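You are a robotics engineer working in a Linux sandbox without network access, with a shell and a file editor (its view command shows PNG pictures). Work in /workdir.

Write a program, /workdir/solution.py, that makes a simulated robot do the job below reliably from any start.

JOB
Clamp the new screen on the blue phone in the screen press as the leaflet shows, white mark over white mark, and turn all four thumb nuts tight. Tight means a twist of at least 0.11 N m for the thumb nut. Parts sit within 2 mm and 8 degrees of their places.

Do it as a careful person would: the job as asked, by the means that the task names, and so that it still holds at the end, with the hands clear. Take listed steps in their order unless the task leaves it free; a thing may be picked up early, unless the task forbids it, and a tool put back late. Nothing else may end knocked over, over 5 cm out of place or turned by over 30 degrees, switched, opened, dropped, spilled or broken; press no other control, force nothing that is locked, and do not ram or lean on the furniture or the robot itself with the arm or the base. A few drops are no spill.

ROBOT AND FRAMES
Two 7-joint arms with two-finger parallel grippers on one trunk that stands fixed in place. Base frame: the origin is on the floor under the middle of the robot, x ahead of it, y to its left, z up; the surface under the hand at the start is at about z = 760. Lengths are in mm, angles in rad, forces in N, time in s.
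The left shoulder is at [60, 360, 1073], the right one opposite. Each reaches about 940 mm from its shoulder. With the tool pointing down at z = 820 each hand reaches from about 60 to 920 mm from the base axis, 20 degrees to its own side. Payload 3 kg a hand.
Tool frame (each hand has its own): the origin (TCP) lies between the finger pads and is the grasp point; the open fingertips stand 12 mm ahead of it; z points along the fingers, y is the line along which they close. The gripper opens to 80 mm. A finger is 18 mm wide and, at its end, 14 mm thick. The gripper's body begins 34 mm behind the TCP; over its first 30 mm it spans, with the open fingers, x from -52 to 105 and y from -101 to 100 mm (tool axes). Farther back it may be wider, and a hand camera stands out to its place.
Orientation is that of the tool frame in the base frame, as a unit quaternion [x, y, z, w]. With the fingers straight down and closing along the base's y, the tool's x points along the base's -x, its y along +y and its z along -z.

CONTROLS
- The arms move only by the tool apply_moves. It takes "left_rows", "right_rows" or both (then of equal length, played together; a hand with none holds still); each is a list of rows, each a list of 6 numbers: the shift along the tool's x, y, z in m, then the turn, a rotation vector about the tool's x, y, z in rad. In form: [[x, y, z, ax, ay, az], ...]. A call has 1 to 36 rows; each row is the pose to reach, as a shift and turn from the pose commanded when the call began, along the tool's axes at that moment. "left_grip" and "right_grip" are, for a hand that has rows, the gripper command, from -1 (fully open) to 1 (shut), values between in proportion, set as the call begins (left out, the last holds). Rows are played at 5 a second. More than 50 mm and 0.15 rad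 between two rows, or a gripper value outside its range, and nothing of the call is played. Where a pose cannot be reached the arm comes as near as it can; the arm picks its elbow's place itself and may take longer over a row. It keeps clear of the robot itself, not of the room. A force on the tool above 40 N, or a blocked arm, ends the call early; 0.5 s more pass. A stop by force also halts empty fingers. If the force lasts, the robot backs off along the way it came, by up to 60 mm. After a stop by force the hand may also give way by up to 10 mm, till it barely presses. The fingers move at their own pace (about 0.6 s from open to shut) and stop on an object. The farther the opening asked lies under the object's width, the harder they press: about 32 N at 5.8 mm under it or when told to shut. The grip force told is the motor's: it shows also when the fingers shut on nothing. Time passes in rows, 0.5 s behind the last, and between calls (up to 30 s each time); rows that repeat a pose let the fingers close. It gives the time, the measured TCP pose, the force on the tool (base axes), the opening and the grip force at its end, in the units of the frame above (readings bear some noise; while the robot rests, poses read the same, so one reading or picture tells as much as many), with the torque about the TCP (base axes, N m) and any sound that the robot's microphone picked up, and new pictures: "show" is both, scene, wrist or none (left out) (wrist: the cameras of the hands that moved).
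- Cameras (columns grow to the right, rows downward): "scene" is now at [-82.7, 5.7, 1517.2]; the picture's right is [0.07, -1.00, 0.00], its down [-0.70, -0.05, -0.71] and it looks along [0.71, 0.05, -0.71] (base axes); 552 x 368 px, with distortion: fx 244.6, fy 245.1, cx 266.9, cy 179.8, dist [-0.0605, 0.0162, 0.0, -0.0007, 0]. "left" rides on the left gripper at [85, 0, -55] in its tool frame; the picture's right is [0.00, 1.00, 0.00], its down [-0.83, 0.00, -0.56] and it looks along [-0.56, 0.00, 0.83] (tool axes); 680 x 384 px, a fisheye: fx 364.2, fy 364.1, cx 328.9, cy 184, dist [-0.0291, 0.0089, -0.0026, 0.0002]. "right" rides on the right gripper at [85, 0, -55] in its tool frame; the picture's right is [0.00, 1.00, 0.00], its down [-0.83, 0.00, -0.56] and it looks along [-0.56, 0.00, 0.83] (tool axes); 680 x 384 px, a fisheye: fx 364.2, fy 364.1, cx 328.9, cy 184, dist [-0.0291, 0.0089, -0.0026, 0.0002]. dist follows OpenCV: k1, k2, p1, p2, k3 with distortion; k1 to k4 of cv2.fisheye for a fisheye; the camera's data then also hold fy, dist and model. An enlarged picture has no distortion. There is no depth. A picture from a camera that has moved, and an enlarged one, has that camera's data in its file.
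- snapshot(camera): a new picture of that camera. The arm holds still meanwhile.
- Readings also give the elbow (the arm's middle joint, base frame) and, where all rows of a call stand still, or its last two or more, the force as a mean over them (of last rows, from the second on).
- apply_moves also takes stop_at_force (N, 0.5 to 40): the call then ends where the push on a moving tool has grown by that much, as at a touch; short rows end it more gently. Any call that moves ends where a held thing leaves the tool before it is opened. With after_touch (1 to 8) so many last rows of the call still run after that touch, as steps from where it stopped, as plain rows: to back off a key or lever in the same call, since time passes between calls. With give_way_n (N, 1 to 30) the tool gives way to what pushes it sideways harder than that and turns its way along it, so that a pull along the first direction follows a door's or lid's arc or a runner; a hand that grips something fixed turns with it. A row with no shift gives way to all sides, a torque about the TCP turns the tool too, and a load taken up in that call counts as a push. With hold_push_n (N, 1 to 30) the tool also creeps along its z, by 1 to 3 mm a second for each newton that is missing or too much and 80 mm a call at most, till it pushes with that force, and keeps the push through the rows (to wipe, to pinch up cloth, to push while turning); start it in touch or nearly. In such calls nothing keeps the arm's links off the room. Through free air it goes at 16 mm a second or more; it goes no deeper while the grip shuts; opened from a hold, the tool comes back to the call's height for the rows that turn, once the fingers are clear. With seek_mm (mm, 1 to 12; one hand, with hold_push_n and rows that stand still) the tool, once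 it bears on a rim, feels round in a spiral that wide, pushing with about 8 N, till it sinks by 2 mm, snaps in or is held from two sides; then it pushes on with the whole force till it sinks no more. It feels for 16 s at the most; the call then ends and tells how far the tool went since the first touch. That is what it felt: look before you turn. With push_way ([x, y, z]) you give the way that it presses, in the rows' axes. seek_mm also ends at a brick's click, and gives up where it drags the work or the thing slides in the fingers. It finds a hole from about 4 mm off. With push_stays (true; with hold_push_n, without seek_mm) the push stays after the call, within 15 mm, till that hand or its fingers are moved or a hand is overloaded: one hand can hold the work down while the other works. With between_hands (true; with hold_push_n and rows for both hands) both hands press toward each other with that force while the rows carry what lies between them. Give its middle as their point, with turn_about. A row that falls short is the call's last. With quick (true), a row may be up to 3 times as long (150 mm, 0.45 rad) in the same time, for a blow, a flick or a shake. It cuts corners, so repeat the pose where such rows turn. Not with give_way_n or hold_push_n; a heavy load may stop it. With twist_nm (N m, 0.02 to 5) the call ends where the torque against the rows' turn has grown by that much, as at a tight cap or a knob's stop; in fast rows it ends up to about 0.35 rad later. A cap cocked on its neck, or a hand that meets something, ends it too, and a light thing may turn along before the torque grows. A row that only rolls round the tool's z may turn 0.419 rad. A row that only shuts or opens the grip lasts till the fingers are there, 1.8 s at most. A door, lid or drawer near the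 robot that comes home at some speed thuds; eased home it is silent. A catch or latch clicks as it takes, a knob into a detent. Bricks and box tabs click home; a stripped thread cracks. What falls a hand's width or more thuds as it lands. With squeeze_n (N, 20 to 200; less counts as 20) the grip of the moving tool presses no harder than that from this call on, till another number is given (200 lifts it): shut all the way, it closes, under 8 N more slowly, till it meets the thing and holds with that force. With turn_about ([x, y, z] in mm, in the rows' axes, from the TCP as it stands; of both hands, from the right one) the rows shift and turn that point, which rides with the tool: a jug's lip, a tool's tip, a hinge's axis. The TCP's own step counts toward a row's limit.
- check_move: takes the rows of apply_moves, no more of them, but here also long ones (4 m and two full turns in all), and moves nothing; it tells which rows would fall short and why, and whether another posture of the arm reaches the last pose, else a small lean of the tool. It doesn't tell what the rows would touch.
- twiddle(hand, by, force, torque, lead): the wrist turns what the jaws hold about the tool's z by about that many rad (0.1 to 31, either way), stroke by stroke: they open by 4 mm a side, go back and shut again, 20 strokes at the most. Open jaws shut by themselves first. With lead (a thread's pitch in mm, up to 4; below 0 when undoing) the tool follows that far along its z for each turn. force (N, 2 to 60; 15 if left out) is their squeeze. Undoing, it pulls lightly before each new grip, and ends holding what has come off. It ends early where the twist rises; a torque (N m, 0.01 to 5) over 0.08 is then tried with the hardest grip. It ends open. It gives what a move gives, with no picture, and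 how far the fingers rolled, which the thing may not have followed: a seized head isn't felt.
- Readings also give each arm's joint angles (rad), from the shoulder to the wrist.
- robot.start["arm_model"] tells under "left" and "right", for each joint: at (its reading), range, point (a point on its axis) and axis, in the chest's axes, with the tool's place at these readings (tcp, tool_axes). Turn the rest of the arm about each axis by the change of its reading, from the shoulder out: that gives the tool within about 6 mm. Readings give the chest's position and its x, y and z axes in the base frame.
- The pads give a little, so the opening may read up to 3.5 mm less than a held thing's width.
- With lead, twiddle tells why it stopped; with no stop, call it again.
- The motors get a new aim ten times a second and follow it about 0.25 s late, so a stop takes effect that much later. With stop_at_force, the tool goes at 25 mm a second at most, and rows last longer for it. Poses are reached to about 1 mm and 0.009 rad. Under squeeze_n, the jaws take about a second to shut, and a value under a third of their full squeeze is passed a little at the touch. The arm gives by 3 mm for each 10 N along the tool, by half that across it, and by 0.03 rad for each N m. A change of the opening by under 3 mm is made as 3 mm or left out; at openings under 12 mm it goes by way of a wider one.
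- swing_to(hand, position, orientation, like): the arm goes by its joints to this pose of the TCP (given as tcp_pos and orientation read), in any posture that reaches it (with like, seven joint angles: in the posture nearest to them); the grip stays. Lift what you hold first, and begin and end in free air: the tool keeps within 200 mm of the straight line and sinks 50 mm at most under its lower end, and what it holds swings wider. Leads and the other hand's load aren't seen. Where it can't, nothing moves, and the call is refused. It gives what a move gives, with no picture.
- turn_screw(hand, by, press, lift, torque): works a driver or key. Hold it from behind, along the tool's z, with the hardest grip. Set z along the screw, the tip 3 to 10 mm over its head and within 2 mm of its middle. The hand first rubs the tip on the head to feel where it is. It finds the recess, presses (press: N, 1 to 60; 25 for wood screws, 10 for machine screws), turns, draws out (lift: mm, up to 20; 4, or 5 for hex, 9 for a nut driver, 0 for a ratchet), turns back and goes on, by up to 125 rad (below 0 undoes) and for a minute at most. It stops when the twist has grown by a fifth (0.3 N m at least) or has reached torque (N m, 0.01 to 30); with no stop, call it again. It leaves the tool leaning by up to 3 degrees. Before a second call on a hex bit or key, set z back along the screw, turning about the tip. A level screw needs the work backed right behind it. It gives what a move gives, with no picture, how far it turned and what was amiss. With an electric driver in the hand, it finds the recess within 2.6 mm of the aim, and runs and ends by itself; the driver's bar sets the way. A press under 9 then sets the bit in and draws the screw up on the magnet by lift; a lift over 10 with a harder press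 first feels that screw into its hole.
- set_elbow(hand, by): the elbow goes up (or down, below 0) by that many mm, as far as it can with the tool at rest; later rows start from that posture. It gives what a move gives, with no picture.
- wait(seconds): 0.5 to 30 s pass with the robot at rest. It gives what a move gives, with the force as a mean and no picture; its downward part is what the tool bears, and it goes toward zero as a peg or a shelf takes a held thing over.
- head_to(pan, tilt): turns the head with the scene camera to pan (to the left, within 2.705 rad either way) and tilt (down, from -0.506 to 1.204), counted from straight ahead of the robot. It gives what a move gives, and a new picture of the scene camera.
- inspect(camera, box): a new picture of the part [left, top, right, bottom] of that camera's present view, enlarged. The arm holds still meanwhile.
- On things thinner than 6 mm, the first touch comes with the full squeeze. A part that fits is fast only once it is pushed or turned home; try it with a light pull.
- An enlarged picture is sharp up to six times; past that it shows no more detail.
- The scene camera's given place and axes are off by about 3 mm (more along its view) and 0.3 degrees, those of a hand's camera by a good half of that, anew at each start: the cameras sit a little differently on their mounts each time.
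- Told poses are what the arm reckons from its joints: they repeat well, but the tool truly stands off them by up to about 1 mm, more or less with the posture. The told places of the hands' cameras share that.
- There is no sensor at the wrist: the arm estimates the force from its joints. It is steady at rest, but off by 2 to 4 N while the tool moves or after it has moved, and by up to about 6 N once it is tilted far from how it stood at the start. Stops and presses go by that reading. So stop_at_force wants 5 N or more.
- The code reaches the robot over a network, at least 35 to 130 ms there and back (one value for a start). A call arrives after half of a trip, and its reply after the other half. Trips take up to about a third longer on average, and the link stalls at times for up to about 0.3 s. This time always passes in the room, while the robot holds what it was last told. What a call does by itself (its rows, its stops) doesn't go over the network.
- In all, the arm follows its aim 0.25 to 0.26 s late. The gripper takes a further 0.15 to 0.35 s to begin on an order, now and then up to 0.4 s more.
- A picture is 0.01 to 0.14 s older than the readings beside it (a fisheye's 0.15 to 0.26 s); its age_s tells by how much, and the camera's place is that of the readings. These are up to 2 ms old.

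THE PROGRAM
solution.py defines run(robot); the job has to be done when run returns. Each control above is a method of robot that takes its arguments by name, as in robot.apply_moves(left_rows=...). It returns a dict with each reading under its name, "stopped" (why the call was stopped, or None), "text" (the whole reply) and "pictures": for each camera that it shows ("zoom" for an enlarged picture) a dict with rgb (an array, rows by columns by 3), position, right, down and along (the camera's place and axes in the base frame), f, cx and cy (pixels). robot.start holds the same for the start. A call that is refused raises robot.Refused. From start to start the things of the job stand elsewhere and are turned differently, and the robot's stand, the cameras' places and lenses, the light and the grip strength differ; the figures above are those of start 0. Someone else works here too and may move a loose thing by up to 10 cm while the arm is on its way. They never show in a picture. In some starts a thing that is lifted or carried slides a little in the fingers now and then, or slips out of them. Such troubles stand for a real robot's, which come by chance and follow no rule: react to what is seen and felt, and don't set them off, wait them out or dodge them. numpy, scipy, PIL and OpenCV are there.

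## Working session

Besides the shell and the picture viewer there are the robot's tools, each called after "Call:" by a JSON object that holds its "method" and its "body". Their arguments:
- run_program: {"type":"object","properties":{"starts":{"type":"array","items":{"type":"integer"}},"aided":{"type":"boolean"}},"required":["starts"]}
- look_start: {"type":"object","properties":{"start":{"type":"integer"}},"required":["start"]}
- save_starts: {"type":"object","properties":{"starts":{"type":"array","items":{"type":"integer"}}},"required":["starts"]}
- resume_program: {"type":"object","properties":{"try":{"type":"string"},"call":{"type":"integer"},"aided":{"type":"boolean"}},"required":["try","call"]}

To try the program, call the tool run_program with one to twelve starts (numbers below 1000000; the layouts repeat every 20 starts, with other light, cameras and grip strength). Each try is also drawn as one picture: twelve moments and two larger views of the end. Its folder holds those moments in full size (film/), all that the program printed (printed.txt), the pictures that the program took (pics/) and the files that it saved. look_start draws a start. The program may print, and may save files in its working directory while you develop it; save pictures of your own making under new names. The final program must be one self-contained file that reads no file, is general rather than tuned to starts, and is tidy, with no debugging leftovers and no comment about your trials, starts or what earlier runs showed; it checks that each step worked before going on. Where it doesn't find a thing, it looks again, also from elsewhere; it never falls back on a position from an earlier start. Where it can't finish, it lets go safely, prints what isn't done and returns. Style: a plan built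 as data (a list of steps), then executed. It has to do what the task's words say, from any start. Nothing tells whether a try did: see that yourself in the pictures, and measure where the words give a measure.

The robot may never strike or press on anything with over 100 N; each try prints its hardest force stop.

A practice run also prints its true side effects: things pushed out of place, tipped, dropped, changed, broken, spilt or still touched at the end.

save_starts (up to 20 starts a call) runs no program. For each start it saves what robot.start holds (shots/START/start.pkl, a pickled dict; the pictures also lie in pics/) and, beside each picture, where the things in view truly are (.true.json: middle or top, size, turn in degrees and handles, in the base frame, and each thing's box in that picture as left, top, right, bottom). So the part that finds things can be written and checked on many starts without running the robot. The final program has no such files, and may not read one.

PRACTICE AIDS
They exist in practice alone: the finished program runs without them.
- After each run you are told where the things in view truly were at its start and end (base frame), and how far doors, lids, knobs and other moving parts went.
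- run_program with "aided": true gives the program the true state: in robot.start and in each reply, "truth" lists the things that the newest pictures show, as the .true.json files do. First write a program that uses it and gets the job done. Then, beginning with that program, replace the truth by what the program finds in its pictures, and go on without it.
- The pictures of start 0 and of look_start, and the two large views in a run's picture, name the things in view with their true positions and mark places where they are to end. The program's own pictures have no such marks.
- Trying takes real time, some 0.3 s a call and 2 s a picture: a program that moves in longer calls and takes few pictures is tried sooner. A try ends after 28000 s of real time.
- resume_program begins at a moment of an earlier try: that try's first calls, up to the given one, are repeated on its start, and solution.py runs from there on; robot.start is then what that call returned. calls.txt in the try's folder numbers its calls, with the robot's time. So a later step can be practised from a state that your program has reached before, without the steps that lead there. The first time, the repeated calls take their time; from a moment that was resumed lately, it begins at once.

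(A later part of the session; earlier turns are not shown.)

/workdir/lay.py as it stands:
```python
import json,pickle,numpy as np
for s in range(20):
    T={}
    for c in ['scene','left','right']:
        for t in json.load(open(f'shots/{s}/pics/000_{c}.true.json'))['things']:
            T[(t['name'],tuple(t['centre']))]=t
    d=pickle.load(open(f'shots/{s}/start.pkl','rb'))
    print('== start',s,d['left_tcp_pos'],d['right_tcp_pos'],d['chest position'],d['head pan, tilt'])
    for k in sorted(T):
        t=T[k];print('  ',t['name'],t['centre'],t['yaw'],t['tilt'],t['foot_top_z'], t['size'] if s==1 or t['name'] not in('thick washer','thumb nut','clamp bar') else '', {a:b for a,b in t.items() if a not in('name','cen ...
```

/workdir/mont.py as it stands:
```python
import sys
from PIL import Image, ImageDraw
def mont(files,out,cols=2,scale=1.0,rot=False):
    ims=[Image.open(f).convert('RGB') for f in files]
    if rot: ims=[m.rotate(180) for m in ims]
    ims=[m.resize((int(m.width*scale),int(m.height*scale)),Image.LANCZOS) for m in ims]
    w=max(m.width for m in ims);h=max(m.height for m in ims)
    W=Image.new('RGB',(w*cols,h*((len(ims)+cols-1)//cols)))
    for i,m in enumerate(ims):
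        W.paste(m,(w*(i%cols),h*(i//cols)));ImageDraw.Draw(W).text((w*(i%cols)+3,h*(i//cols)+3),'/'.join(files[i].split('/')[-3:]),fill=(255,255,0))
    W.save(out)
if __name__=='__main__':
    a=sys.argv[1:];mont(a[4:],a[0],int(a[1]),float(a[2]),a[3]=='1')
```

```bash
cd /workdir; python lay.py; tail -n 90 solution.py
```

```text
== start 0 [561.3, 181.6, 1086.2] [546.5, -218.7, 1085.8] [-0.0, 0.1, 1073.0] [0.07, 0.782]
   bed pad [741.0, 235.0, 775.0] -90.0 0 [773.0, 778.0] [140.0, 59.0, 5.0] 
   clamp bar [687.0, 375.0, 770.0] -84.0 20 [760.0, 779.0]  
   clamp bar [714.0, -294.0, 771.0] -39.0 7 [760.0, 781.0]  
   cushion pad [741.0, -155.0, 775.0] -90.0 0 [773.0, 778.0] [140.0, 59.0, 5.0] 
   job board [655.0, 40.0, 766.0] -90.0 0 [760.0, 773.0] [660.0, 270.0, 13.0] 
   new screen [569.0, 235.0, 775.0] -90.0 0 [773.0, 776.0] [136.0, 55.0, 4.0] 
   press plate [655.0, -155.0, 770.0] -90.0 0 [766.0, 774.0] [140.0, 59.0, 8.0] 
   screenless phone [655.0, 235.0, 771.0] -90.0 0 [766.0, 775.0] [140.0, 59.0, 9.0] 
   thick washer [524.0, 123.0, 769.0] -81.0 0 [766.0, 772.0]  
   thick washer [529.0, -115.0, 769.0] -17.0 0 [766.0, 772.0]  
   thick washer [581.0, -103.0, 769.0] 162.0 0 [766.0, 772.0]  
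   thick washer [606.0, -9.0, 769.0] 14.0 0 [766.0, 772.0]  
   thumb nut [510.0, 232.0, 768.0] 8.0 7 [759.0, 777.0]  
   thumb nut [510.0, 306.0, 768.0] -180.0 7 [759.0, 776.0]  
   thumb nut [533.0, -62.0, 773.0] 36.0 0 [766.0, 780.0]  
   thumb nut [589.0, -165.0, 773.0] 59.0 0 [766.0, 780.0]  
== start 1 [564.4, 308.9, 1051.4] [559.9, -179.7, 1078.4] [0.0, -0.0, 1073.0] [0.183, 0.883]
   bed pad [641.0, 285.0, 775.0] -90.0 0 [773.0, 778.0] [140.0, 59.0, 5.0] 
   clamp bar [466.0, 409.0, 771.0] -129.0 0 [766.0, 776.0] [18.0, 108.0, 10.0] 
   clamp bar [486.0, -251.0, 769.0] 116.0 8 [760.0, 779.0] [18.0, 108.0, 10.0] 
   cushion pad [641.0, -105.0, 775.0] -90.0 0 [773.0, 778.0] [140.0, 59.0, 5.0] 
   leaflet [795.0, 130.0, 893.0] -90.0 0 [760.0, 1025.0] [420.0, 193.0, 265.0] 
   new screen [469.0, 285.0, 775.0] -90.0 0 [773.0, 776.0] [136.0, 55.0, 4.0] 
   press plate [485.0, -89.0, 770.0] 23.0 0 [766.0, 774.0] [140.0, 59.0, 8.0] 
   screenless phone [555.0, 285.0, 771.0] -90.0 0 [766.0, 775.0] [140.0, 59.0, 9.0] 
   thick washer [429.0, 180.0, 769.0] -164.0 0 [766.0, 772.0] [18.0, 18.0, 6.0] 
   thick washer [437.0, 139.0, 769.0] 10.0 0 [766.0, 772.0] [18.0, 18.0, 6.0] 
   thick washer [532.0, 93.0, 769.0] -59.0 0 [766.0, 772.0] [18.0, 18.0, 6.0] 
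   thick washer [536.0, 133.0, 769.0] 163.0 0 [766.0, 772.0] [18.0, 18.0, 6.0] 
   thumb nut [409.0, 2.0, 768.0] -107.0 7 [759.0, 777.0] [26.0, 26.0, 14.0] 
   thumb nut [471.0, 54.0, 773.0] 144.0 0 [766.0, 780.0] [26.0, 26.0, 14.0] 
   thumb nut [485.0, 171.0, 773.0] 35.0 0 [766.0, 780.0] [26.0, 26.0, 14.0] 
   thumb nut [500.0, 4.0, 773.0] 137.0 0 [766.0, 780.0] [26.0, 26.0, 14.0] 
== start 2 [625.3, 268.3, 1115.7] [640.2, -235.6, 1110.1] [-0.0, -0.0, 1073.2] [0.038, 0.92]
   bed pad [591.0, 185.0, 775.0] -90.0 0 [773.0, 778.0] [140.0, 59.0, 5.0] 
   clamp bar [525.0, 292.0, 771.0] -90.0 0 [766.0, 776.0]  
   clamp bar [584.0, -331.0, 771.0] 57.0 0 [766.0, 776.0]  
   cushion pad [591.0, -205.0, 775.0] -90.0 0 [773.0, 778.0] [140.0, 59.0, 5.0] 
   new screen [419.0, 185.0, 775.0] -90.0 0 [773.0, 776.0] [136.0, 55.0, 4.0] 
   press plate [505.0, -205.0, 770.0] -90.0 0 [766.0, 774.0] [140.0, 59.0, 8.0] 
   screenless phone [505.0, 185.0, 771.0] -90.0 0 [766.0, 775.0] [140.0, 59.0, 9.0] 
   suction cup [750.0, 290.0, 781.0] 90.0 0 [760.0, 802.0] [38.0, 38.0, 42.0] 
   thick washer [363.0, -53.0, 766.0] 112.0 24 [759.0, 774.0]  
   thick washer [366.0, 15.0, 767.0] -109.0 32 [758.0, 776.0]  
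   thick washer [440.0, 302.0, 769.0] 166.0 0 [766.0, 772.0]  
   thick washer [441.0, -128.0, 769.0] 171.0 0 [766.0, 772.0]  
   thumb nut [378.0, -173.0, 773.0] 147.0 0 [766.0, 780.0]  
   thumb nut [410.0, -86.0, 773.0] 1.0 0 [766.0, 780.0]  
   thumb nut [462.0, -41.0, 773.0] 113.0 0 [766.0, 780.0]  
   thumb nut [500.0, -305.0, 773.0] 2.0 0 [766.0, 780.0]  
== start 3 [522.8, 133.6, 1035.4] [524.0, -326.1, 1109.8] [0.0, -0.1, 1073.0] [-0.023, 0.819]
   bed pad [741.0, 235.0, 775.0] -90.0 0 [773.0, 778.0] [140.0, 59.0, 5.0] 
   clamp bar [572.0, 350.0, 771.0] 66.0 0 [766.0, 776.0]  
   clamp bar [586.0, -267.0, 771.0] -78.0 0 [766.0, 776.0]  
   cushion pad [741.0, -155.0, 775.0] -90.0 0 [773.0, 778.0] [140.0, 59.0, 5.0] 
   job board [655.0, 40.0, 766.0] -90.0 0 [760.0, 773.0] [660.0, 270.0, 13.0] 
   new screen [569.0, 235.0, 775.0] -90.0 0 [773.0, 776.0] [136.0, 55.0, 4.0] 
   press plate [655.0, -155.0, 770.0] -90.0 0 [766.0, 774.0] [140.0, 59.0, 8.0] 
   screenless phone [655.0, 235.0, 771.0] -90.0 0 [766.0, 775.0] [140.0, 59.0, 9.0] 
   thick washer [506.0, 83.0, 763.0] 45.0 0 [760.0, 766.0]  
   thick washer [507.0, 173.0, 763.0] -8.0 0 [760.0, 766.0]  
   thick washer [625.0, -58.0, 769.0] 19.0 0 [766.0, 772.0]  
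   thick washer [731.0, 380.0, 763.0] 29.0 0 [760.0, 766.0]  
   thumb nut [525.0, -186.0, 773.0] 102.0 0 [766.0, 780.0]  
   thumb nut [553.0, -98.0, 773.0] -149.0 0 [766.0, 780.0]  
   thumb nut [563.0, -48.0, 773.0] 147.0 0 [766.0, 780.0]  
   thumb nut [585.0, 80.0, 773.0] 102.0 0 [766.0, 780.0]  
== start 4 [613.7, 309.4, 1029.3] [583.0, -210.5, 1111.2] [-0.0, 0.0, 1072.9] [0.066, 0.838]
   bed pad [691.0, 285.0, 775.0] -90.0 0 [773.0, 778.0] [140.0, 59.0, 5.0] 
   clamp bar [602.0, 424.0, 771.0] 50.0 8 [760.0, 781.0]  
   clamp bar [685.0, -226.0, 771.0] 78.0 0 [766.0, 776.0]  
   cushion pad [691.0, -105.0, 775.0] -90.0 0 [773.0, 778.0] [140.0, 59.0, 5.0] 
   new screen [519.0, 285.0, 775.0] -90.0 0 [773.0, 776.0] [136.0, 55.0, 4.0] 
   press plate [605.0, -105.0, 770.0] -90.0 0 [766.0, 774.0] [140.0, 59.0, 8.0] 
   screen press [667.0, 90.0, 801.0] -90.0 0 [766.0, 836.0] [176.0, 112.0, 70.0] 
   screenless phone [605.0, 285.0, 771.0] -90.0 0 [766.0, 775.0] [140.0, 59.0, 9.0] 
   thick washer [476.0, 163.0, 769.0] -170.0 0 [766.0, 772.0]  
   thick washer [483.0, -28.0, 769.0] 6.0 0 [766.0, 772.0]  
   thick washer [564.0, 142.0, 769.0] -58.0 0 [766.0, 772.0]  
   thick washer [570.0, 99.0, 769.0] 81.0 0 [766.0, 772.0]  
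   thumb nut [462.0, 19.0, 769.0] 25.0 32 [754.0, 784.0]  
   thumb nut [506.0, -106.0, 773.0] 37.0 0 [766.0, 780.0]  
   thumb nut [514.0, 139.0, 773.0] -169.0 0 [766.0, 780.0]  
   thumb nut [519.0, 59.0, 773.0] 40.0 0 [766.0, 780.0]  
== start 5 [539.5, 228.8, 1013.2] [490.4, -185.3, 1017.8] [-0.1, -0.0, 1073.0] [0.101, 0.874]
   bed pad [641.0, 285.0, 775.0] -90.0 0 [773.0, 778.0] [140.0, 59.0, 5.0] 
   clamp bar [527.0, 413.0, 771.0] -45.0 0 [766.0, 776.0]  
   clamp bar [560.0, -232.0, 771.0] 51.0 0 [766.0, 776.0]  
   cushion pad [641.0, -105.0, 775.0] -90.0 0 [773.0, 778.0] [140.0, 59.0, 5.0] 
   new screen [469.0, 285.0, 775.0] -90.0 0 [773.0, 776.0] [136.0, 55.0, 4.0] 
   press plate [555.0, -105.0, 770.0] -90.0 0 [766.0, 774.0] [140.0, 59.0, 8.0] 
   screen press [617.0, 90.0, 801.0] -90.0 0 [766.0, 836.0] [176.0, 112.0, 70.0] 
   screenless phone [555.0, 285.0, 771.0] -90.0 0 [766.0, 775.0] [140.0, 59.0, 9.0] 
   thick washer [407.0, 176.0, 763.0] -162.0 0 [760.0, 766.0]  
   thick washer [417.0, 373.0, 767.0] 22.0 36 [758.0, 777.0]  
   thick washer [428.0, 81.0, 769.0] 149.0 0 [766.0, 772.0]  
   thick washer [481.0, -76.0, 769.0] -28.0 0 [766.0, 772.0]  
   thumb nut [412.0, -111.0, 769.0] 93.0 35 [754.0, 785.0]  
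   thumb nut [412.0, 263.0, 768.0] 154.0 8 [758.0, 777.0]  
   thumb nut [452.0, -188.0, 773.0] -69.0 0 [766.0, 780.0]  
   thumb nut [666.0, 417.0, 773.0] -156.0 0 [766.0, 780.0]  
== start 6 [532.6, 204.3, 1062.7] [472.2, -280.9, 1083.2] [-0.1, -0.0, 1072.9] [0.031, 0.881]
   bed pad [641.0, 185.0, 775.0] -90.0 0 [773.0, 778.0] [140.0, 59.0, 5.0] 
   clamp bar [458.0, -263.0, 771.0] -91.0 0 [766.0, 776.0]  
   clamp bar [616.0, 317.0, 771.0] 100.0 0 [766.0, 776.0]  
   cushion pad [641.0, -205.0, 775.0] -90.0 0 [773.0, 778.0] [140.0, 59.0, 5.0] 
   new screen [469.0, 185.0, 775.0] -90.0 0 [773.0, 776.0] [136.0, 55.0, 4.0] 
   press plate [555.0, -205.0, 770.0] -90.0 0 [766.0, 774.0] [140.0, 59.0, 8.0] 
   screen press [617.0, -10.0, 801.0] -90.0 0 [766.0, 836.0] [176.0, 112.0, 70.0] 
   screenless phone [555.0, 185.0, 771.0] -90.0 0 [766.0, 775.0] [140.0, 59.0, 9.0] 
   thick washer [406.0, 64.0, 763.0] 52.0 0 [760.0, 766.0]  
   thick washer [426.0, -185.0, 769.0] -169.0 0 [766.0, 772.0]  
   thick washer [538.0, -32.0, 769.0] 6.0 0 [766.0, 772.0]  
   thick washer [567.0, -320.0, 769.0] 163.0 0 [766.0, 772.0]  
   thumb nut [409.0, 149.0, 768.0] 6.0 7 [759.0, 776.0]  
   thumb nut [414.0, -141.0, 770.0] 94.0 36 [756.0, 784.0]  
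   thumb nut [430.0, -223.0, 773.0] 172.0 0 [766.0, 780.0]  
   thumb nut [478.0, -44.0, 773.0] 87.0 0 [766.0, 780.0]  
== start 7 [513.4, 328.5, 1089.6] [407.1, -51.8, 1074.0] [0.0, -0.0, 1073.3] [0.246, 0.902]
   bed pad [591.0, 335.0, 775.0] -90.0 0 [773.0, 778.0] [140.0, 59.0, 5.0] 
   clamp bar [525.0, 442.0, 771.0] -90.0 0 [766.0, 776.0]  
   clamp bar [604.0, -186.0, 771.0] 63.0 0 [766.0, 776.0]  
   cushion pad [591.0, -55.0, 775.0] -90.0 0 [773.0, 778.0] [140.0, 59.0, 5.0] 
   leaflet [745.0, 180.0, 893.0] -90.0 0 [760.0, 1025.0] [420.0, 193.0, 265.0] 
   new screen [419.0, 335.0, 775.0] -90.0 0 [773.0, 776.0] [136.0, 55.0, 4.0] 
   press plate [405.0, 75.0, 770.0] 132.0 0 [766.0, 774.0] [140.0, 59.0, 8.0] 
   screenless phone [505.0, 335.0, 771.0] -90.0 0 [766.0, 775.0] [140.0, 59.0, 9.0] 
   thick washer [359.0, 263.0, 763.0] 120.0 0 [760.0, 766.0]  
   thick washer [396.0, -52.0, 769.0] 61.0 0 [766.0, 772.0]  
   thick washer [413.0, 213.0, 769.0] -96.0 0 [766.0, 772.0]  
   thick washer [446.0, -31.0, 769.0] -26.0 0 [766.0, 772.0]  
   thumb nut [364.0, 215.0, 770.0] 131.0 38 [754.0, 787.0]  
   thumb nut [416.0, -129.0, 773.0] -72.0 0 [766.0, 780.0]  
   thumb nut [432.0, 450.0, 773.0] 68.0 0 [766.0, 780.0]  
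   thumb nut [509.0, 482.0, 768.0] -107.0 6 [759.0, 777.0]  
== start 8 [542.9, 203.8, 1040.9] [497.8, -227.3, 1090.2] [-0.1, 0.1, 1072.9] [0.155, 0.864]
   bed pad [641.0, 285.0, 775.0] -90.0 0 [773.0, 778.0] [140.0, 59.0, 5.0] 
   clamp bar [570.0, 430.0, 769.0] -82.0 14 [760.0, 777.0]  
   clamp bar [651.0, -244.0, 771.0] 164.0 6 [760.0, 781.0]  
   cushion pad [641.0, -105.0, 775.0] -90.0 0 [773.0, 778.0] [140.0, 59.0, 5.0] 
   new screen [469.0, 285.0, 775.0] -90.0 0 [773.0, 776.0] [136.0, 55.0, 4.0] 
   press plate [555.0, -105.0, 770.0] -90.0 0 [766.0, 774.0] [140.0, 59.0, 8.0] 
   screen press [617.0, 90.0, 801.0] -90.0 0 [766.0, 836.0] [176.0, 112.0, 70.0] 
   screenless phone [555.0, 285.0, 771.0] -90.0 0 [766.0, 775.0] [140.0, 59.0, 9.0] 
   thick washer [445.0, -88.0, 769.0] -22.0 0 [766.0, 772.0]  
   thick washer [457.0, -13.0, 769.0] 131.0 0 [766.0, 772.0]  
   thick washer [478.0, -233.0, 769.0] -132.0 0 [766.0, 772.0]  
   thick washer [487.0, -114.0, 769.0] -41.0 0 [766.0, 772.0]  
   thumb nut [407.0, 56.0, 767.0] -141.0 0 [760.0, 774.0]  
   thumb nut [432.0, 141.0, 773.0] 35.0 0 [766.0, 780.0]  
   thumb nut [510.0, 63.0, 773.0] -90.0 0 [766.0, 780.0]  
   thumb nut [675.0, 398.0, 773.0] -5.0 0 [766.0, 780.0]  
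== start 9 [495.8, 152.1, 1043.2] [516.6, -231.0, 1008.0] [0.0, 0.0, 1073.1] [0.063, 0.958]
   bed pad [541.0, 235.0, 775.0] -90.0 0 [773.0, 778.0] [140.0, 59.0, 5.0] 
   clamp bar [481.0, -295.0, 770.0] 164.0 6 [760.0, 781.0]  
   clamp bar [545.0, 375.0, 770.0] -40.0 7 [760.0, 781.0]  
   cushion pad [541.0, -155.0, 775.0] -90.0 0 [773.0, 778.0] [140.0, 59.0, 5.0] 
   leaflet [695.0, 80.0, 893.0] -90.0 0 [760.0, 1025.0] [420.0, 193.0, 265.0] 
   new screen [369.0, 235.0, 775.0] -90.0 0 [773.0, 776.0] [136.0, 55.0, 4.0] 
   press plate [337.0, -148.0, 770.0] -106.0 0 [766.0, 774.0] [140.0, 59.0, 8.0] 
   screenless phone [455.0, 235.0, 771.0] -90.0 0 [766.0, 775.0] [140.0, 59.0, 9.0] 
   thick washer [316.0, 303.0, 767.0] -101.0 31 [759.0, 775.0]  
   thick washer [322.0, 103.0, 769.0] -90.0 0 [766.0, 772.0]  
   thick washer [330.0, 57.0, 769.0] -114.0 0 [766.0, 772.0]  
   thick washer [471.0, -123.0, 769.0] -46.0 0 [766.0, 772.0]  
   thumb nut [308.0, 211.0, 768.0] 88.0 6 [759.0, 776.0]  
   thumb nut [404.0, 80.0, 773.0] -100.0 0 [766.0, 780.0]  
   thumb nut [426.0, -6.0, 773.0] -69.0 0 [766.0, 780.0]  
   thumb nut [455.0, -189.0, 773.0] 29.0 0 [766.0, 780.0]  
== start 10 [511.2, 59.9, 1017.2] [423.5, -386.8, 1075.5] [0.0, -0.0, 1072.9] [-0.005, 0.948]
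   bed pad [541.0, 135.0, 775.0] -90.0 0 [773.0, 778.0] [140.0, 59.0, 5.0] 
   clamp bar [450.0, 283.0, 769.0] -56.0 7 [760.0, 779.0]  
   clamp bar [577.0, -387.0, 771.0] -143.0 0 [766.0, 776.0]  
   cushion pad [541.0, -255.0, 775.0] -90.0 0 [773.0, 778.0] [140.0, 59.0, 5.0] 
   leaflet [695.0, -20.0, 893.0] -90.0 0 [760.0, 1025.0] [420.0, 193.0, 265.0] 
   new screen [369.0, 135.0, 775.0] -90.0 0 [773.0, 776.0] [136.0, 55.0, 4.0] 
   press plate [332.0, -279.0, 770.0] -99.0 0 [766.0, 774.0] [140.0, 59.0, 8.0] 
   screenless phone [455.0, 135.0, 771.0] -90.0 0 [766.0, 775.0] [140.0, 59.0, 9.0] 
   thick washer [323.0, -70.0, 769.0] -111.0 0 [766.0, 772.0]  
   thick washer [386.0, -38.0, 769.0] 13.0 0 [766.0, 772.0]  
   thick washer [409.0, -216.0, 769.0] 136.0 0 [766.0, 772.0]  
   thick washer [472.0, -403.0, 763.0] 162.0 0 [760.0, 766.0]  
   thumb nut [312.0, 1.0, 769.0] -73.0 32 [754.0, 784.0]  
   thumb nut [410.0, -87.0, 773.0] -90.0 0 [766.0, 780.0]  
   thumb nut [410.0, 21.0, 773.0] -90.0 0 [766.0, 780.0]  
   thumb nut [422.0, -259.0, 773.0] 144.0 0 [766.0, 780.0]  
== start 11 [638.4, 190.6, 1067.4] [571.8, -239.1, 1028.7] [-0.1, -0.2, 1072.8] [0.026, 0.871]
   bed pad [641.0, 185.0, 775.0] -90.0 0 [773.0, 778.0] [140.0, 59.0, 5.0] 
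   clamp bar [497.0, -324.0, 771.0] -84.0 0 [766.0, 776.0]  
   clamp bar [575.0, 292.0, 771.0] -90.0 0 [766.0, 776.0]  
   cushion pad [641.0, -205.0, 775.0] -90.0 0 [773.0, 778.0] [140.0, 59.0, 5.0] 
   leaflet [795.0, 30.0, 893.0] -90.0 0 [760.0, 1025.0] [420.0, 193.0, 265.0] 
   new screen [469.0, 185.0, 775.0] -90.0 0 [773.0, 776.0] [136.0, 55.0, 4.0] 
   press plate [555.0, -205.0, 770.0] -90.0 0 [766.0, 774.0] [140.0, 59.0, 8.0] 
   screenless phone [555.0, 185.0, 771.0] -90.0 0 [766.0, 775.0] [140.0, 59.0, 9.0] 
   thick washer [429.0, 74.0, 769.0] -64.0 0 [766.0, 772.0]  
   thick washer [433.0, -190.0, 769.0] 139.0 0 [766.0, 772.0]  
   thick washer [447.0, -141.0, 769.0] 118.0 0 [766.0, 772.0]  
   thick washer [576.0, 331.0, 763.0] -81.0 0 [760.0, 766.0]  
   thumb nut [408.0, -24.0, 768.0] -109.0 6 [759.0, 777.0]  
   thumb nut [414.0, -237.0, 770.0] -60.0 38 [754.0, 787.0]  
   thumb nut [464.0, -14.0, 773.0] -62.0 0 [766.0, 780.0]  
   thumb nut [469.0, 304.0, 773.0] 55.0 0 [766.0, 780.0]  
== start 12 [536.2, 197.0, 1051.9] [534.3, -274.4, 1083.9] [0.2, -0.0, 1073.1] [0.131, 0.904]
   bed pad [641.0, 235.0, 775.0] -90.0 0 [773.0, 778.0] [140.0, 59.0, 5.0] 
   clamp bar [575.0, 342.0, 771.0] -90.0 0 [766.0, 776.0]  
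   clamp bar [659.0, -267.0, 771.0] 99.0 0 [766.0, 776.0]  
   cushion pad [641.0, -155.0, 775.0] -90.0 0 [773.0, 778.0] [140.0, 59.0, 5.0] 
   new screen [469.0, 235.0, 775.0] -90.0 0 [773.0, 776.0] [136.0, 55.0, 4.0] 
   press plate [482.0, -150.0, 770.0] -158.0 0 [766.0, 774.0] [140.0, 59.0, 8.0] 
   screen press [617.0, 40.0, 801.0] -90.0 0 [766.0, 836.0] [176.0, 112.0, 70.0] 
   screenless phone [555.0, 235.0, 771.0] -90.0 0 [766.0, 775.0] [140.0, 59.0, 9.0] 
   thick washer [434.0, 92.0, 769.0] 149.0 0 [766.0, 772.0]  
   thick washer [453.0, 17.0, 769.0] -111.0 0 [766.0, 772.0]  
   thick washer [482.0, -278.0, 769.0] -102.0 0 [766.0, 772.0]  
   thick washer [559.0, -275.0, 769.0] -170.0 0 [766.0, 772.0]  
   thumb nut [410.0, 236.0, 768.0] 74.0 7 [759.0, 777.0]  
   thumb nut [412.0, -50.0, 770.0] 47.0 30 [754.0, 785.0]  
   thumb nut [460.0, 136.0, 773.0] -84.0 0 [766.0, 780.0]  
   thumb nut [510.0, 67.0, 773.0] -90.0 0 [766.0, 780.0]  
== start 13 [481.3, 60.4, 1034.7] [386.7, -349.1, 1048.4] [0.1, 0.1, 1073.0] [-0.073, 0.888]
   bed pad [591.0, 135.0, 775.0] -90.0 0 [773.0, 778.0] [140.0, 59.0, 5.0] 
   clamp bar [507.0, 245.0, 771.0] -98.0 0 [766.0, 776.0]  
   clamp bar [596.0, -391.0, 771.0] -3.0 6 [760.0, 782.0]  
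   cushion pad [591.0, -255.0, 775.0] -90.0 0 [773.0, 778.0] [140.0, 59.0, 5.0] 
   job board [505.0, -60.0, 766.0] -90.0 0 [760.0, 773.0] [660.0, 270.0, 13.0] 
   new screen [419.0, 135.0, 775.0] -90.0 0 [773.0, 776.0] [136.0, 55.0, 4.0] 
   press plate [397.0, -237.0, 770.0] 99.0 0 [766.0, 774.0] [140.0, 59.0, 8.0] 
   screenless phone [505.0, 135.0, 771.0] -90.0 0 [766.0, 775.0] [140.0, 59.0, 9.0] 
   thick washer [416.0, 248.0, 769.0] -162.0 0 [766.0, 772.0]  
   thick washer [430.0, 35.0, 769.0] 18.0 0 [766.0, 772.0]  
   thick washer [483.0, 14.0, 769.0] -112.0 0 [766.0, 772.0]  
   thick washer [647.0, -274.0, 766.0] 1.0 23 [760.0, 773.0]  
   thumb nut [411.0, -368.0, 773.0] -141.0 0 [766.0, 780.0]  
   thumb nut [472.0, -238.0, 773.0] -170.0 0 [766.0, 780.0]  
   thumb nut [496.0, -325.0, 773.0] -6.0 0 [766.0, 780.0]  
   thumb nut [521.0, -249.0, 773.0] -154.0 0 [766.0, 780.0]  
== start 14 [606.5, 135.3, 1061.9] [569.8, -356.0, 1031.8] [-0.0, 0.1, 1073.0] [-0.038, 0.836]
   bed pad [691.0, 185.0, 775.0] -90.0 0 [773.0, 778.0] [140.0, 59.0, 5.0] 
   clamp bar [620.0, 331.0, 769.0] 100.0 12 [760.0, 778.0]  
   clamp bar [660.0, -318.0, 771.0] -110.0 0 [766.0, 776.0]  
   cushion pad [691.0, -205.0, 775.0] -90.0 0 [773.0, 778.0] [140.0, 59.0, 5.0] 
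   new screen [519.0, 185.0, 775.0] -90.0 0 [773.0, 776.0] [136.0, 55.0, 4.0] 
   press plate [605.0, -205.0, 770.0] -90.0 0 [766.0, 774.0] [140.0, 59.0, 8.0] 
   screen press [667.0, -10.0, 801.0] -90.0 0 [766.0, 836.0] [176.0, 112.0, 70.0] 
   screenless phone [605.0, 185.0, 771.0] -90.0 0 [766.0, 775.0] [140.0, 59.0, 9.0] 
   thick washer [464.0, -157.0, 766.0] 28.0 25 [758.0, 774.0]  
   thick washer [513.0, -229.0, 769.0] 51.0 0 [766.0, 772.0]  
   thick washer [517.0, -157.0, 769.0] -178.0 0 [766.0, 772.0]  
   thick washer [526.0, -320.0, 769.0] -24.0 0 [766.0, 772.0]  
   thumb nut [463.0, 70.0, 770.0] -157.0 36 [754.0, 785.0]  
   thumb nut [517.0, 6.0, 773.0] -149.0 0 [766.0, 780.0]  
   thumb nut [560.0, 71.0, 773.0] -90.0 0 [766.0, 780.0]  
   thumb nut [570.0, -14.0, 773.0] 150.0 0 [766.0, 780.0]  
== start 15 [528.5, 363.5, 1035.7] [593.9, -201.3, 1034.9] [-0.0, 0.0, 1073.0] [0.051, 0.838]
   bed pad [641.0, 335.0, 775.0] -90.0 0 [773.0, 778.0] [140.0, 59.0, 5.0] 
   clamp bar [530.0, -167.0, 771.0] 93.0 0 [766.0, 776.0]  
   clamp bar [626.0, 472.0, 771.0] -147.0 7 [760.0, 782.0]  
   cushion pad [641.0, -55.0, 775.0] -90.0 0 [773.0, 778.0] [140.0, 59.0, 5.0] 
   job board [555.0, 140.0, 766.0] -90.0 0 [760.0, 773.0] [660.0, 270.0, 13.0] 
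   new screen [469.0, 335.0, 775.0] -90.0 0 [773.0, 776.0] [136.0, 55.0, 4.0] 
   press plate [555.0, -55.0, 770.0] -90.0 0 [766.0, 774.0] [140.0, 59.0, 8.0] 
   screenless phone [555.0, 335.0, 771.0] -90.0 0 [766.0, 775.0] [140.0, 59.0, 9.0] 
   thick washer [417.0, 190.0, 767.0] -52.0 33 [758.0, 777.0]  
   thick washer [452.0, -28.0, 769.0] -153.0 0 [766.0, 772.0]  
   thick washer [496.0, 439.0, 769.0] -100.0 0 [766.0, 772.0]  
   thick washer [513.0, 48.0, 769.0] 61.0 0 [766.0, 772.0]  
   thumb nut [434.0, 58.0, 773.0] -84.0 0 [766.0, 780.0]  
   thumb nut [447.0, -119.0, 773.0] -29.0 0 [766.0, 780.0]  
   thumb nut [449.0, 115.0, 773.0] -130.0 0 [766.0, 780.0]  
   thumb nut [497.0, 207.0, 773.0] -54.0 0 [766.0, 780.0]  
== start 16 [505.2, 264.1, 1034.0] [570.5, -150.1, 1106.6] [-0.1, -0.1, 1073.1] [0.12, 0.834]
   bed pad [691.0, 285.0, 775.0] -90.0 0 [773.0, 778.0] [140.0, 59.0, 5.0] 
   clamp bar [526.0, -217.0, 771.0] 170.0 0 [766.0, 776.0]  
   clamp bar [691.0, 414.0, 771.0] 73.0 0 [766.0, 776.0]  
   cushion pad [691.0, -105.0, 775.0] -90.0 0 [773.0, 778.0] [140.0, 59.0, 5.0] 
   job board [605.0, 90.0, 766.0] -90.0 0 [760.0, 773.0] [660.0, 270.0, 13.0] 
   new screen [519.0, 285.0, 775.0] -90.0 0 [773.0, 776.0] [136.0, 55.0, 4.0] 
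   press plate [605.0, -105.0, 770.0] -90.0 0 [766.0, 774.0] [140.0, 59.0, 8.0] 
   screenless phone [605.0, 285.0, 771.0] -90.0 0 [766.0, 775.0] [140.0, 59.0, 9.0] 
   thick washer [467.0, 17.0, 768.0] 2.0 36 [760.0, 776.0]  
   thick washer [542.0, 164.0, 769.0] 162.0 0 [766.0, 772.0]  
   thick washer [576.0, 70.0, 769.0] 11.0 0 [766.0, 772.0]  
   thick washer [722.0, -252.0, 763.0] -79.0 0 [760.0, 766.0]  
   thumb nut [462.0, 124.0, 768.0] -15.0 8 [759.0, 777.0]  
   thumb nut [520.0, -32.0, 773.0] -86.0 0 [766.0, 780.0]  
   thumb nut [522.0, -99.0, 773.0] -126.0 0 [766.0, 780.0]  
   thumb nut [560.0, 9.0, 773.0] -90.0 0 [766.0, 780.0]  
== start 17 [596.9, 198.9, 1115.3] [590.3, -341.7, 1070.4] [0.1, -0.0, 1073.2] [-0.091, 0.902]
   bed pad [641.0, 185.0, 775.0] -90.0 0 [773.0, 778.0] [140.0, 59.0, 5.0] 
   clamp bar [443.0, -161.0, 771.0] 55.0 0 [766.0, 776.0]  
   clamp bar [661.0, 293.0, 771.0] -103.0 0 [766.0, 776.0]  
   cushion pad [641.0, -205.0, 775.0] -90.0 0 [773.0, 778.0] [140.0, 59.0, 5.0] 
   leaflet [795.0, 30.0, 893.0] -90.0 0 [760.0, 1025.0] [420.0, 193.0, 265.0] 
   new screen [469.0, 185.0, 775.0] -90.0 0 [773.0, 776.0] [136.0, 55.0, 4.0] 
   press plate [555.0, -205.0, 770.0] -90.0 0 [766.0, 774.0] [140.0, 59.0, 8.0] 
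   screenless phone [555.0, 185.0, 771.0] -90.0 0 [766.0, 775.0] [140.0, 59.0, 9.0] 
   thick washer [433.0, -238.0, 769.0] 81.0 0 [766.0, 772.0]  
   thick washer [471.0, -270.0, 769.0] -18.0 0 [766.0, 772.0]  
   thick washer [532.0, 82.0, 769.0] -59.0 0 [766.0, 772.0]  
   thick washer [549.0, 301.0, 769.0] 143.0 0 [766.0, 772.0]  
   thumb nut [408.0, -38.0, 768.0] -164.0 6 [759.0, 776.0]  
   thumb nut [411.0, 139.0, 768.0] 47.0 8 [759.0, 777.0]  
   thumb nut [463.0, -89.0, 773.0] -122.0 0 [766.0, 780.0]  
   thumb nut [578.0, -327.0, 773.0] 34.0 0 [766.0, 780.0]  
== start 18 [538.5, 212.4, 1058.9] [547.3, -272.2, 1103.5] [0.1, 0.1, 1073.0] [0.18, 0.899]
   bed pad [641.0, 285.0, 775.0] -90.0 0 [773.0, 778.0] [140.0, 59.0, 5.0] 
   clamp bar [488.0, 424.0, 771.0] 0.0 6 [760.0, 781.0]  
   clamp bar [588.0, -239.0, 771.0] -137.0 0 [766.0, 776.0]  
   cushion pad [641.0, -105.0, 775.0] -90.0 0 [773.0, 778.0] [140.0, 59.0, 5.0] 
   new screen [469.0, 285.0, 775.0] -90.0 0 [773.0, 776.0] [136.0, 55.0, 4.0] 
   press plate [555.0, -105.0, 770.0] -90.0 0 [766.0, 774.0] [140.0, 59.0, 8.0] 
   screen press [617.0, 90.0, 801.0] -90.0 0 [766.0, 836.0] [176.0, 112.0, 70.0] 
   screenless phone [555.0, 285.0, 771.0] -90.0 0 [766.0, 775.0] [140.0, 59.0, 9.0] 
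   thick washer [427.0, 158.0, 769.0] -58.0 0 [766.0, 772.0]  
   thick washer [527.0, 185.0, 769.0] 173.0 0 [766.0, 772.0]  
   thick washer [528.0, 76.0, 769.0] -96.0 0 [766.0, 772.0]  
   thick washer [701.0, -207.0, 763.0] 127.0 0 [760.0, 766.0]  
   thumb nut [408.0, -98.0, 768.0] -146.0 6 [759.0, 777.0]  
   thumb nut [473.0, -100.0, 773.0] 66.0 0 [766.0, 780.0]  
   thumb nut [481.0, -168.0, 773.0] -151.0 0 [766.0, 780.0]  
   thumb nut [484.0, -9.0, 773.0] -155.0 0 [766.0, 780.0]  
== start 19 [538.2, 146.4, 1066.4] [473.9, -239.7, 1116.0] [0.2, 0.0, 1073.2] [-0.052, 0.841]
   bed pad [691.0, 235.0, 775.0] -90.0 0 [773.0, 778.0] [140.0, 59.0, 5.0] 
   clamp bar [649.0, 353.0, 771.0] -89.0 0 [766.0, 776.0]  
   clamp bar [689.0, -302.0, 770.0] 8.0 5 [760.0, 780.0]  
   cushion pad [691.0, -155.0, 775.0] -90.0 0 [773.0, 778.0] [140.0, 59.0, 5.0] 
   job board [605.0, 40.0, 766.0] -90.0 0 [760.0, 773.0] [660.0, 270.0, 13.0] 
   new screen [519.0, 235.0, 775.0] -90.0 0 [773.0, 776.0] [136.0, 55.0, 4.0] 
   press plate [605.0, -155.0, 770.0] -90.0 0 [766.0, 774.0] [140.0, 59.0, 8.0] 
   screenless phone [605.0, 235.0, 771.0] -90.0 0 [766.0, 775.0] [140.0, 59.0, 9.0] 
   thick washer [458.0, -111.0, 763.0] -168.0 0 [760.0, 766.0]  
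   thick washer [467.0, 266.0, 768.0] 89.0 37 [760.0, 776.0]  
   thick washer [503.0, 106.0, 769.0] 107.0 0 [766.0, 772.0]  
   thick washer [537.0, -82.0, 769.0] 155.0 0 [766.0, 772.0]  
   thumb nut [473.0, -70.0, 773.0] -149.0 0 [766.0, 780.0]  
   thumb nut [519.0, -282.0, 773.0] 52.0 0 [766.0, 780.0]  
   thumb nut [538.0, -182.0, 773.0] 10.0 0 [766.0, 780.0]  
   thumb nut [564.0, 4.0, 773.0] 71.0 0 [766.0, 780.0]  
            t=k/n;R=RV(s.ctilt+(tilt-s.ctilt)*t)@Rz(s.cyaw+(yaw-s.cyaw)*t)@DOWN
            rows.append(list(R0.T@(p-s.cp)*t/1000)+list(Rot.from_matrix(R0.T@R).as_rotvec()))
        a={s.side+'_rows':rows+rows[-1:]*hold}
        if width is not None: a[s.side+'_grip']=float(np.clip(1-width/40,-1,1))
        o=s.r.apply_moves(**a,**kw);s.read(o)
        g=1 if (o['stopped'] or np.linalg.norm(s.p-p)>3 or 'hold_push_n' in kw) else 0.15
        s.cp=p+g*(s.p-p);s.cyaw=yaw+g*(s.yaw-yaw);s.ctilt=tilt+g*(s.tilt-tilt)
        if not quiet: print(s.side,'go',p,'err',s.p-p,'ang',(s.yaw-yaw)*1000//1,(s.tilt-tilt)[:2]*1000,'F',s.F,'w',s.w,o[s.side+'_grasp_force'],extra(o))
        return o
    def rebase(s): s.cp=s.p.copy();s.cyaw=s.yaw;s.ctilt=s.tilt.copy()
    def settle(s,p,yaw=None,tilt=(0,0,0),tol=0.3):
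        p=np.array(p,float);q=p.copy()
        for k in range(10):
            s.go(q,yaw,tilt,quiet=True,step=10)
            e=s.p-p
            if np.hypot(*e[:2])<tol: break
            q=p+[0,0,0.8*(k%2)];q[:2]-=0.4*e[:2]
        print('settle',k+1,e)
    def grip(s,width,n=4,**kw):
        o=s.r.apply_moves(**{s.side+'_rows':[[0]*6]*n,s.side+'_grip':float(np.clip(1-width/40,-1,1))},**kw);s.read(o)
        print(s.side,'grip',width,'->',s.w,o[s.side+'_grasp_force'],s.p,'F',s.F,o['stopped'] or '',extra(o));return o
    def zoom(s,pts,name,m=6):
        robot=s.r
        c=dict(robot.start['pictures'][s.side]);R0=Rot.from_quat(robot.start[s.side+'_orientation']).as_matrix();p0=np.array(robot.start[s.side+'_tcp_pos'])
        M=s.R@R0.T
        c['position']=s.p+M@(c['position']-p0)
        for k in('right','down','along'): c[k]=M@c[k]
        q=project(c,pts);lo=np.maximum(q.min(0)-m,0);hi=np.minimum(q.max(0)+m,[680,384])
        o=robot.inspect(camera=s.side,box=[int(lo[0]),int(lo[1]),int(hi[0]),int(hi[1])]);p=o['pictures']['zoom']
        p['tcp']=s.p;p['R']=s.R;p['w']=s.w;p['truth']=o.get('truth')
        save(name,p);return o
STD=('clock','left_','right_','chest','head','left joints','right joints')
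def extra(o): return ' | '.join(l for l in o['text'].split('\n') if not l.startswith(STD))
def save(name,pic):
    Image.fromarray(pic['rgb']).save(name+'.png');pickle.dump(pic,open(name+'.pkl','wb'))

def tr(o,names): print([(t['name'],t['centre'],t['yaw'],t['tilt'],t['foot_top_z']) for t in o['truth'] if any(n in t['name'] for n in names)])
import time
def sproject(p,X):
    d=np.asarray(X,float)-p['position'];c=np.stack([d@p['right'],d@p['down'],d@p['along']],-1)
    x=c[...,0]/c[...,2];y=c[...,1]/c[...,2];k=p['dist'];r2=x*x+y*y;s=1+r2*(k[0]+r2*k[1])
    return np.stack([p['f']*x*s+p['cx'],p['fy']*y*s+p['cy']],-1)
def run(robot):
    t0=time.time()
    L=Arm(robot,'left');Rr=Arm(robot,'right')
    T=robot.start['truth'];ph=[t for t in T if 'phone' in t['name']][0]['centre']
    B=np.array([ph[0],ph[1]-195,0.]);P=B+[62,0,0]
    def sz(name,c,h):
        q=sproject(robot.start['pictures']['scene'],box(c,h));lo=np.maximum(q.min(0),0);hi=np.minimum(q.max(0),[552,368])
        o=robot.inspect(camera='scene',box=[int(lo[0]),int(lo[1]),int(hi[0]),int(hi[1])]);p=o['pictures']['zoom'];p['truth']=o['truth'];save(name,p)
    sz('s_all',(600,40,770),(250,380,0))
    sz('s_l',B+[0,220,770],(200,230,0));sz('s_r',B+[0,-220,770],(200,230,0))
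    for A in (L,Rr):
        A.go(B+[-70,220*A.sg,1010],0,(0,0.3,0),hold=1)
    for A in (L,Rr):
        o=A.zoom(box(B+[0,210*A.sg,770],(200,250,0)),'w_'+A.side)
        save('n_'+A.side,robot.snapshot(camera=A.side)['pictures'][A.side])
    print('T',time.time()-t0,A.o['clock'])
    for A in (L,Rr):
        for k,yaw in enumerate((0,-1.57*A.sg,-3.0*A.sg)):
            d=Rz(yaw)@[-12,0,0]
            A.go(P+d+[0,0,905],yaw,hold=1,width=0);A.zoom(box(P+[0,0,800],(56,88,18)),f'c_{A.side}{k}',0)
        A.go(P+[0,0,803],-1.57*A.sg,hold=1)
        A.go(P+[0,0,788],step=2,stop_at_force=5)
        A.go(A.cp+[0,0,-1.0],hold=2)
        A.go(A.cp+[0,0,-1.0],hold=2)
        A.go(P+[0,0,900],width=80)
        A.go(B+[-100,330*A.sg,950],0)
    print('T',time.time()-t0,A.o['clock'])
    for i,t in enumerate(T):
        n=t['name'].split()[-1]
        if n not in('nut','washer','bar','pad','phone','screen','plate'): continue
        c=np.array(t['centre'],float);A=L if c[1]>B[1] else Rr
        if n in('nut','washer'):
            if t['tilt']<3 and i%2: continue
            views=[(0,10,850),(-1.57*A.sg,10,850)] if t['tilt']>3 else [(0,10,850)];h=(22,22,8)
        else:
            y=np.radians(t['yaw'])+(np.pi/2 if n=='bar' else 0);mid=np.arctan2(c[1]-360*A.sg,c[0]-60)-0.785*A.sg
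            y=mid+wrap(2*(y-mid))/2;views=[(y,5,875)];h=None
        for j,(y,off,z) in enumerate(views):
            if n in('nut','washer') and abs(c[1]-P[1])<200 and c[0]>P[0]-170: z=870
            d=Rz(y)@[-off,0,0]
            if A.p[2]<870: A.go(A.p+[0,0,875-A.p[2]],quiet=True)
            A.go([c[0]+d[0],c[1]+d[1],max(z,875)],y,quiet=True,hold=int(z>=875))
            if z<875: A.go([c[0]+d[0],c[1]+d[1],z],y,quiet=True,hold=1)
            pts=box(c,h) if h else box((0,0,0),(76,38,5))@Rz(y).T+c
            A.zoom(pts,f'o_{n}{i}_{j}')
        if abs(c[1]-B[1])<150: A.go(B+[-100,330*A.sg,950],0,quiet=True)
    print('T',time.time()-t0,A.o['clock'])
    pickle.dump(T,open('truth.pk','wb'))
```

```bash
cd /workdir; R=runs/011_start; python mont.py pics/a.png 3 1 0 ${R}0/s_all.png ${R}0/s_l.png ${R}0/s_r.png ${R}5/s_all.png ${R}5/s_l.png ${R}5/s_r.png ${R}7/s_all.png ${R}7/s_l.png ${R}7/s_r.png; python mont.py pics/b.png 3 0.9 0 ${R}0/w_left.png ${R}0/w_right.png ${R}5/w_left.png ${R}5/w_right.png ${R}6/w_left.png ${R}7/w_right.png
```

```text
(no output)
```

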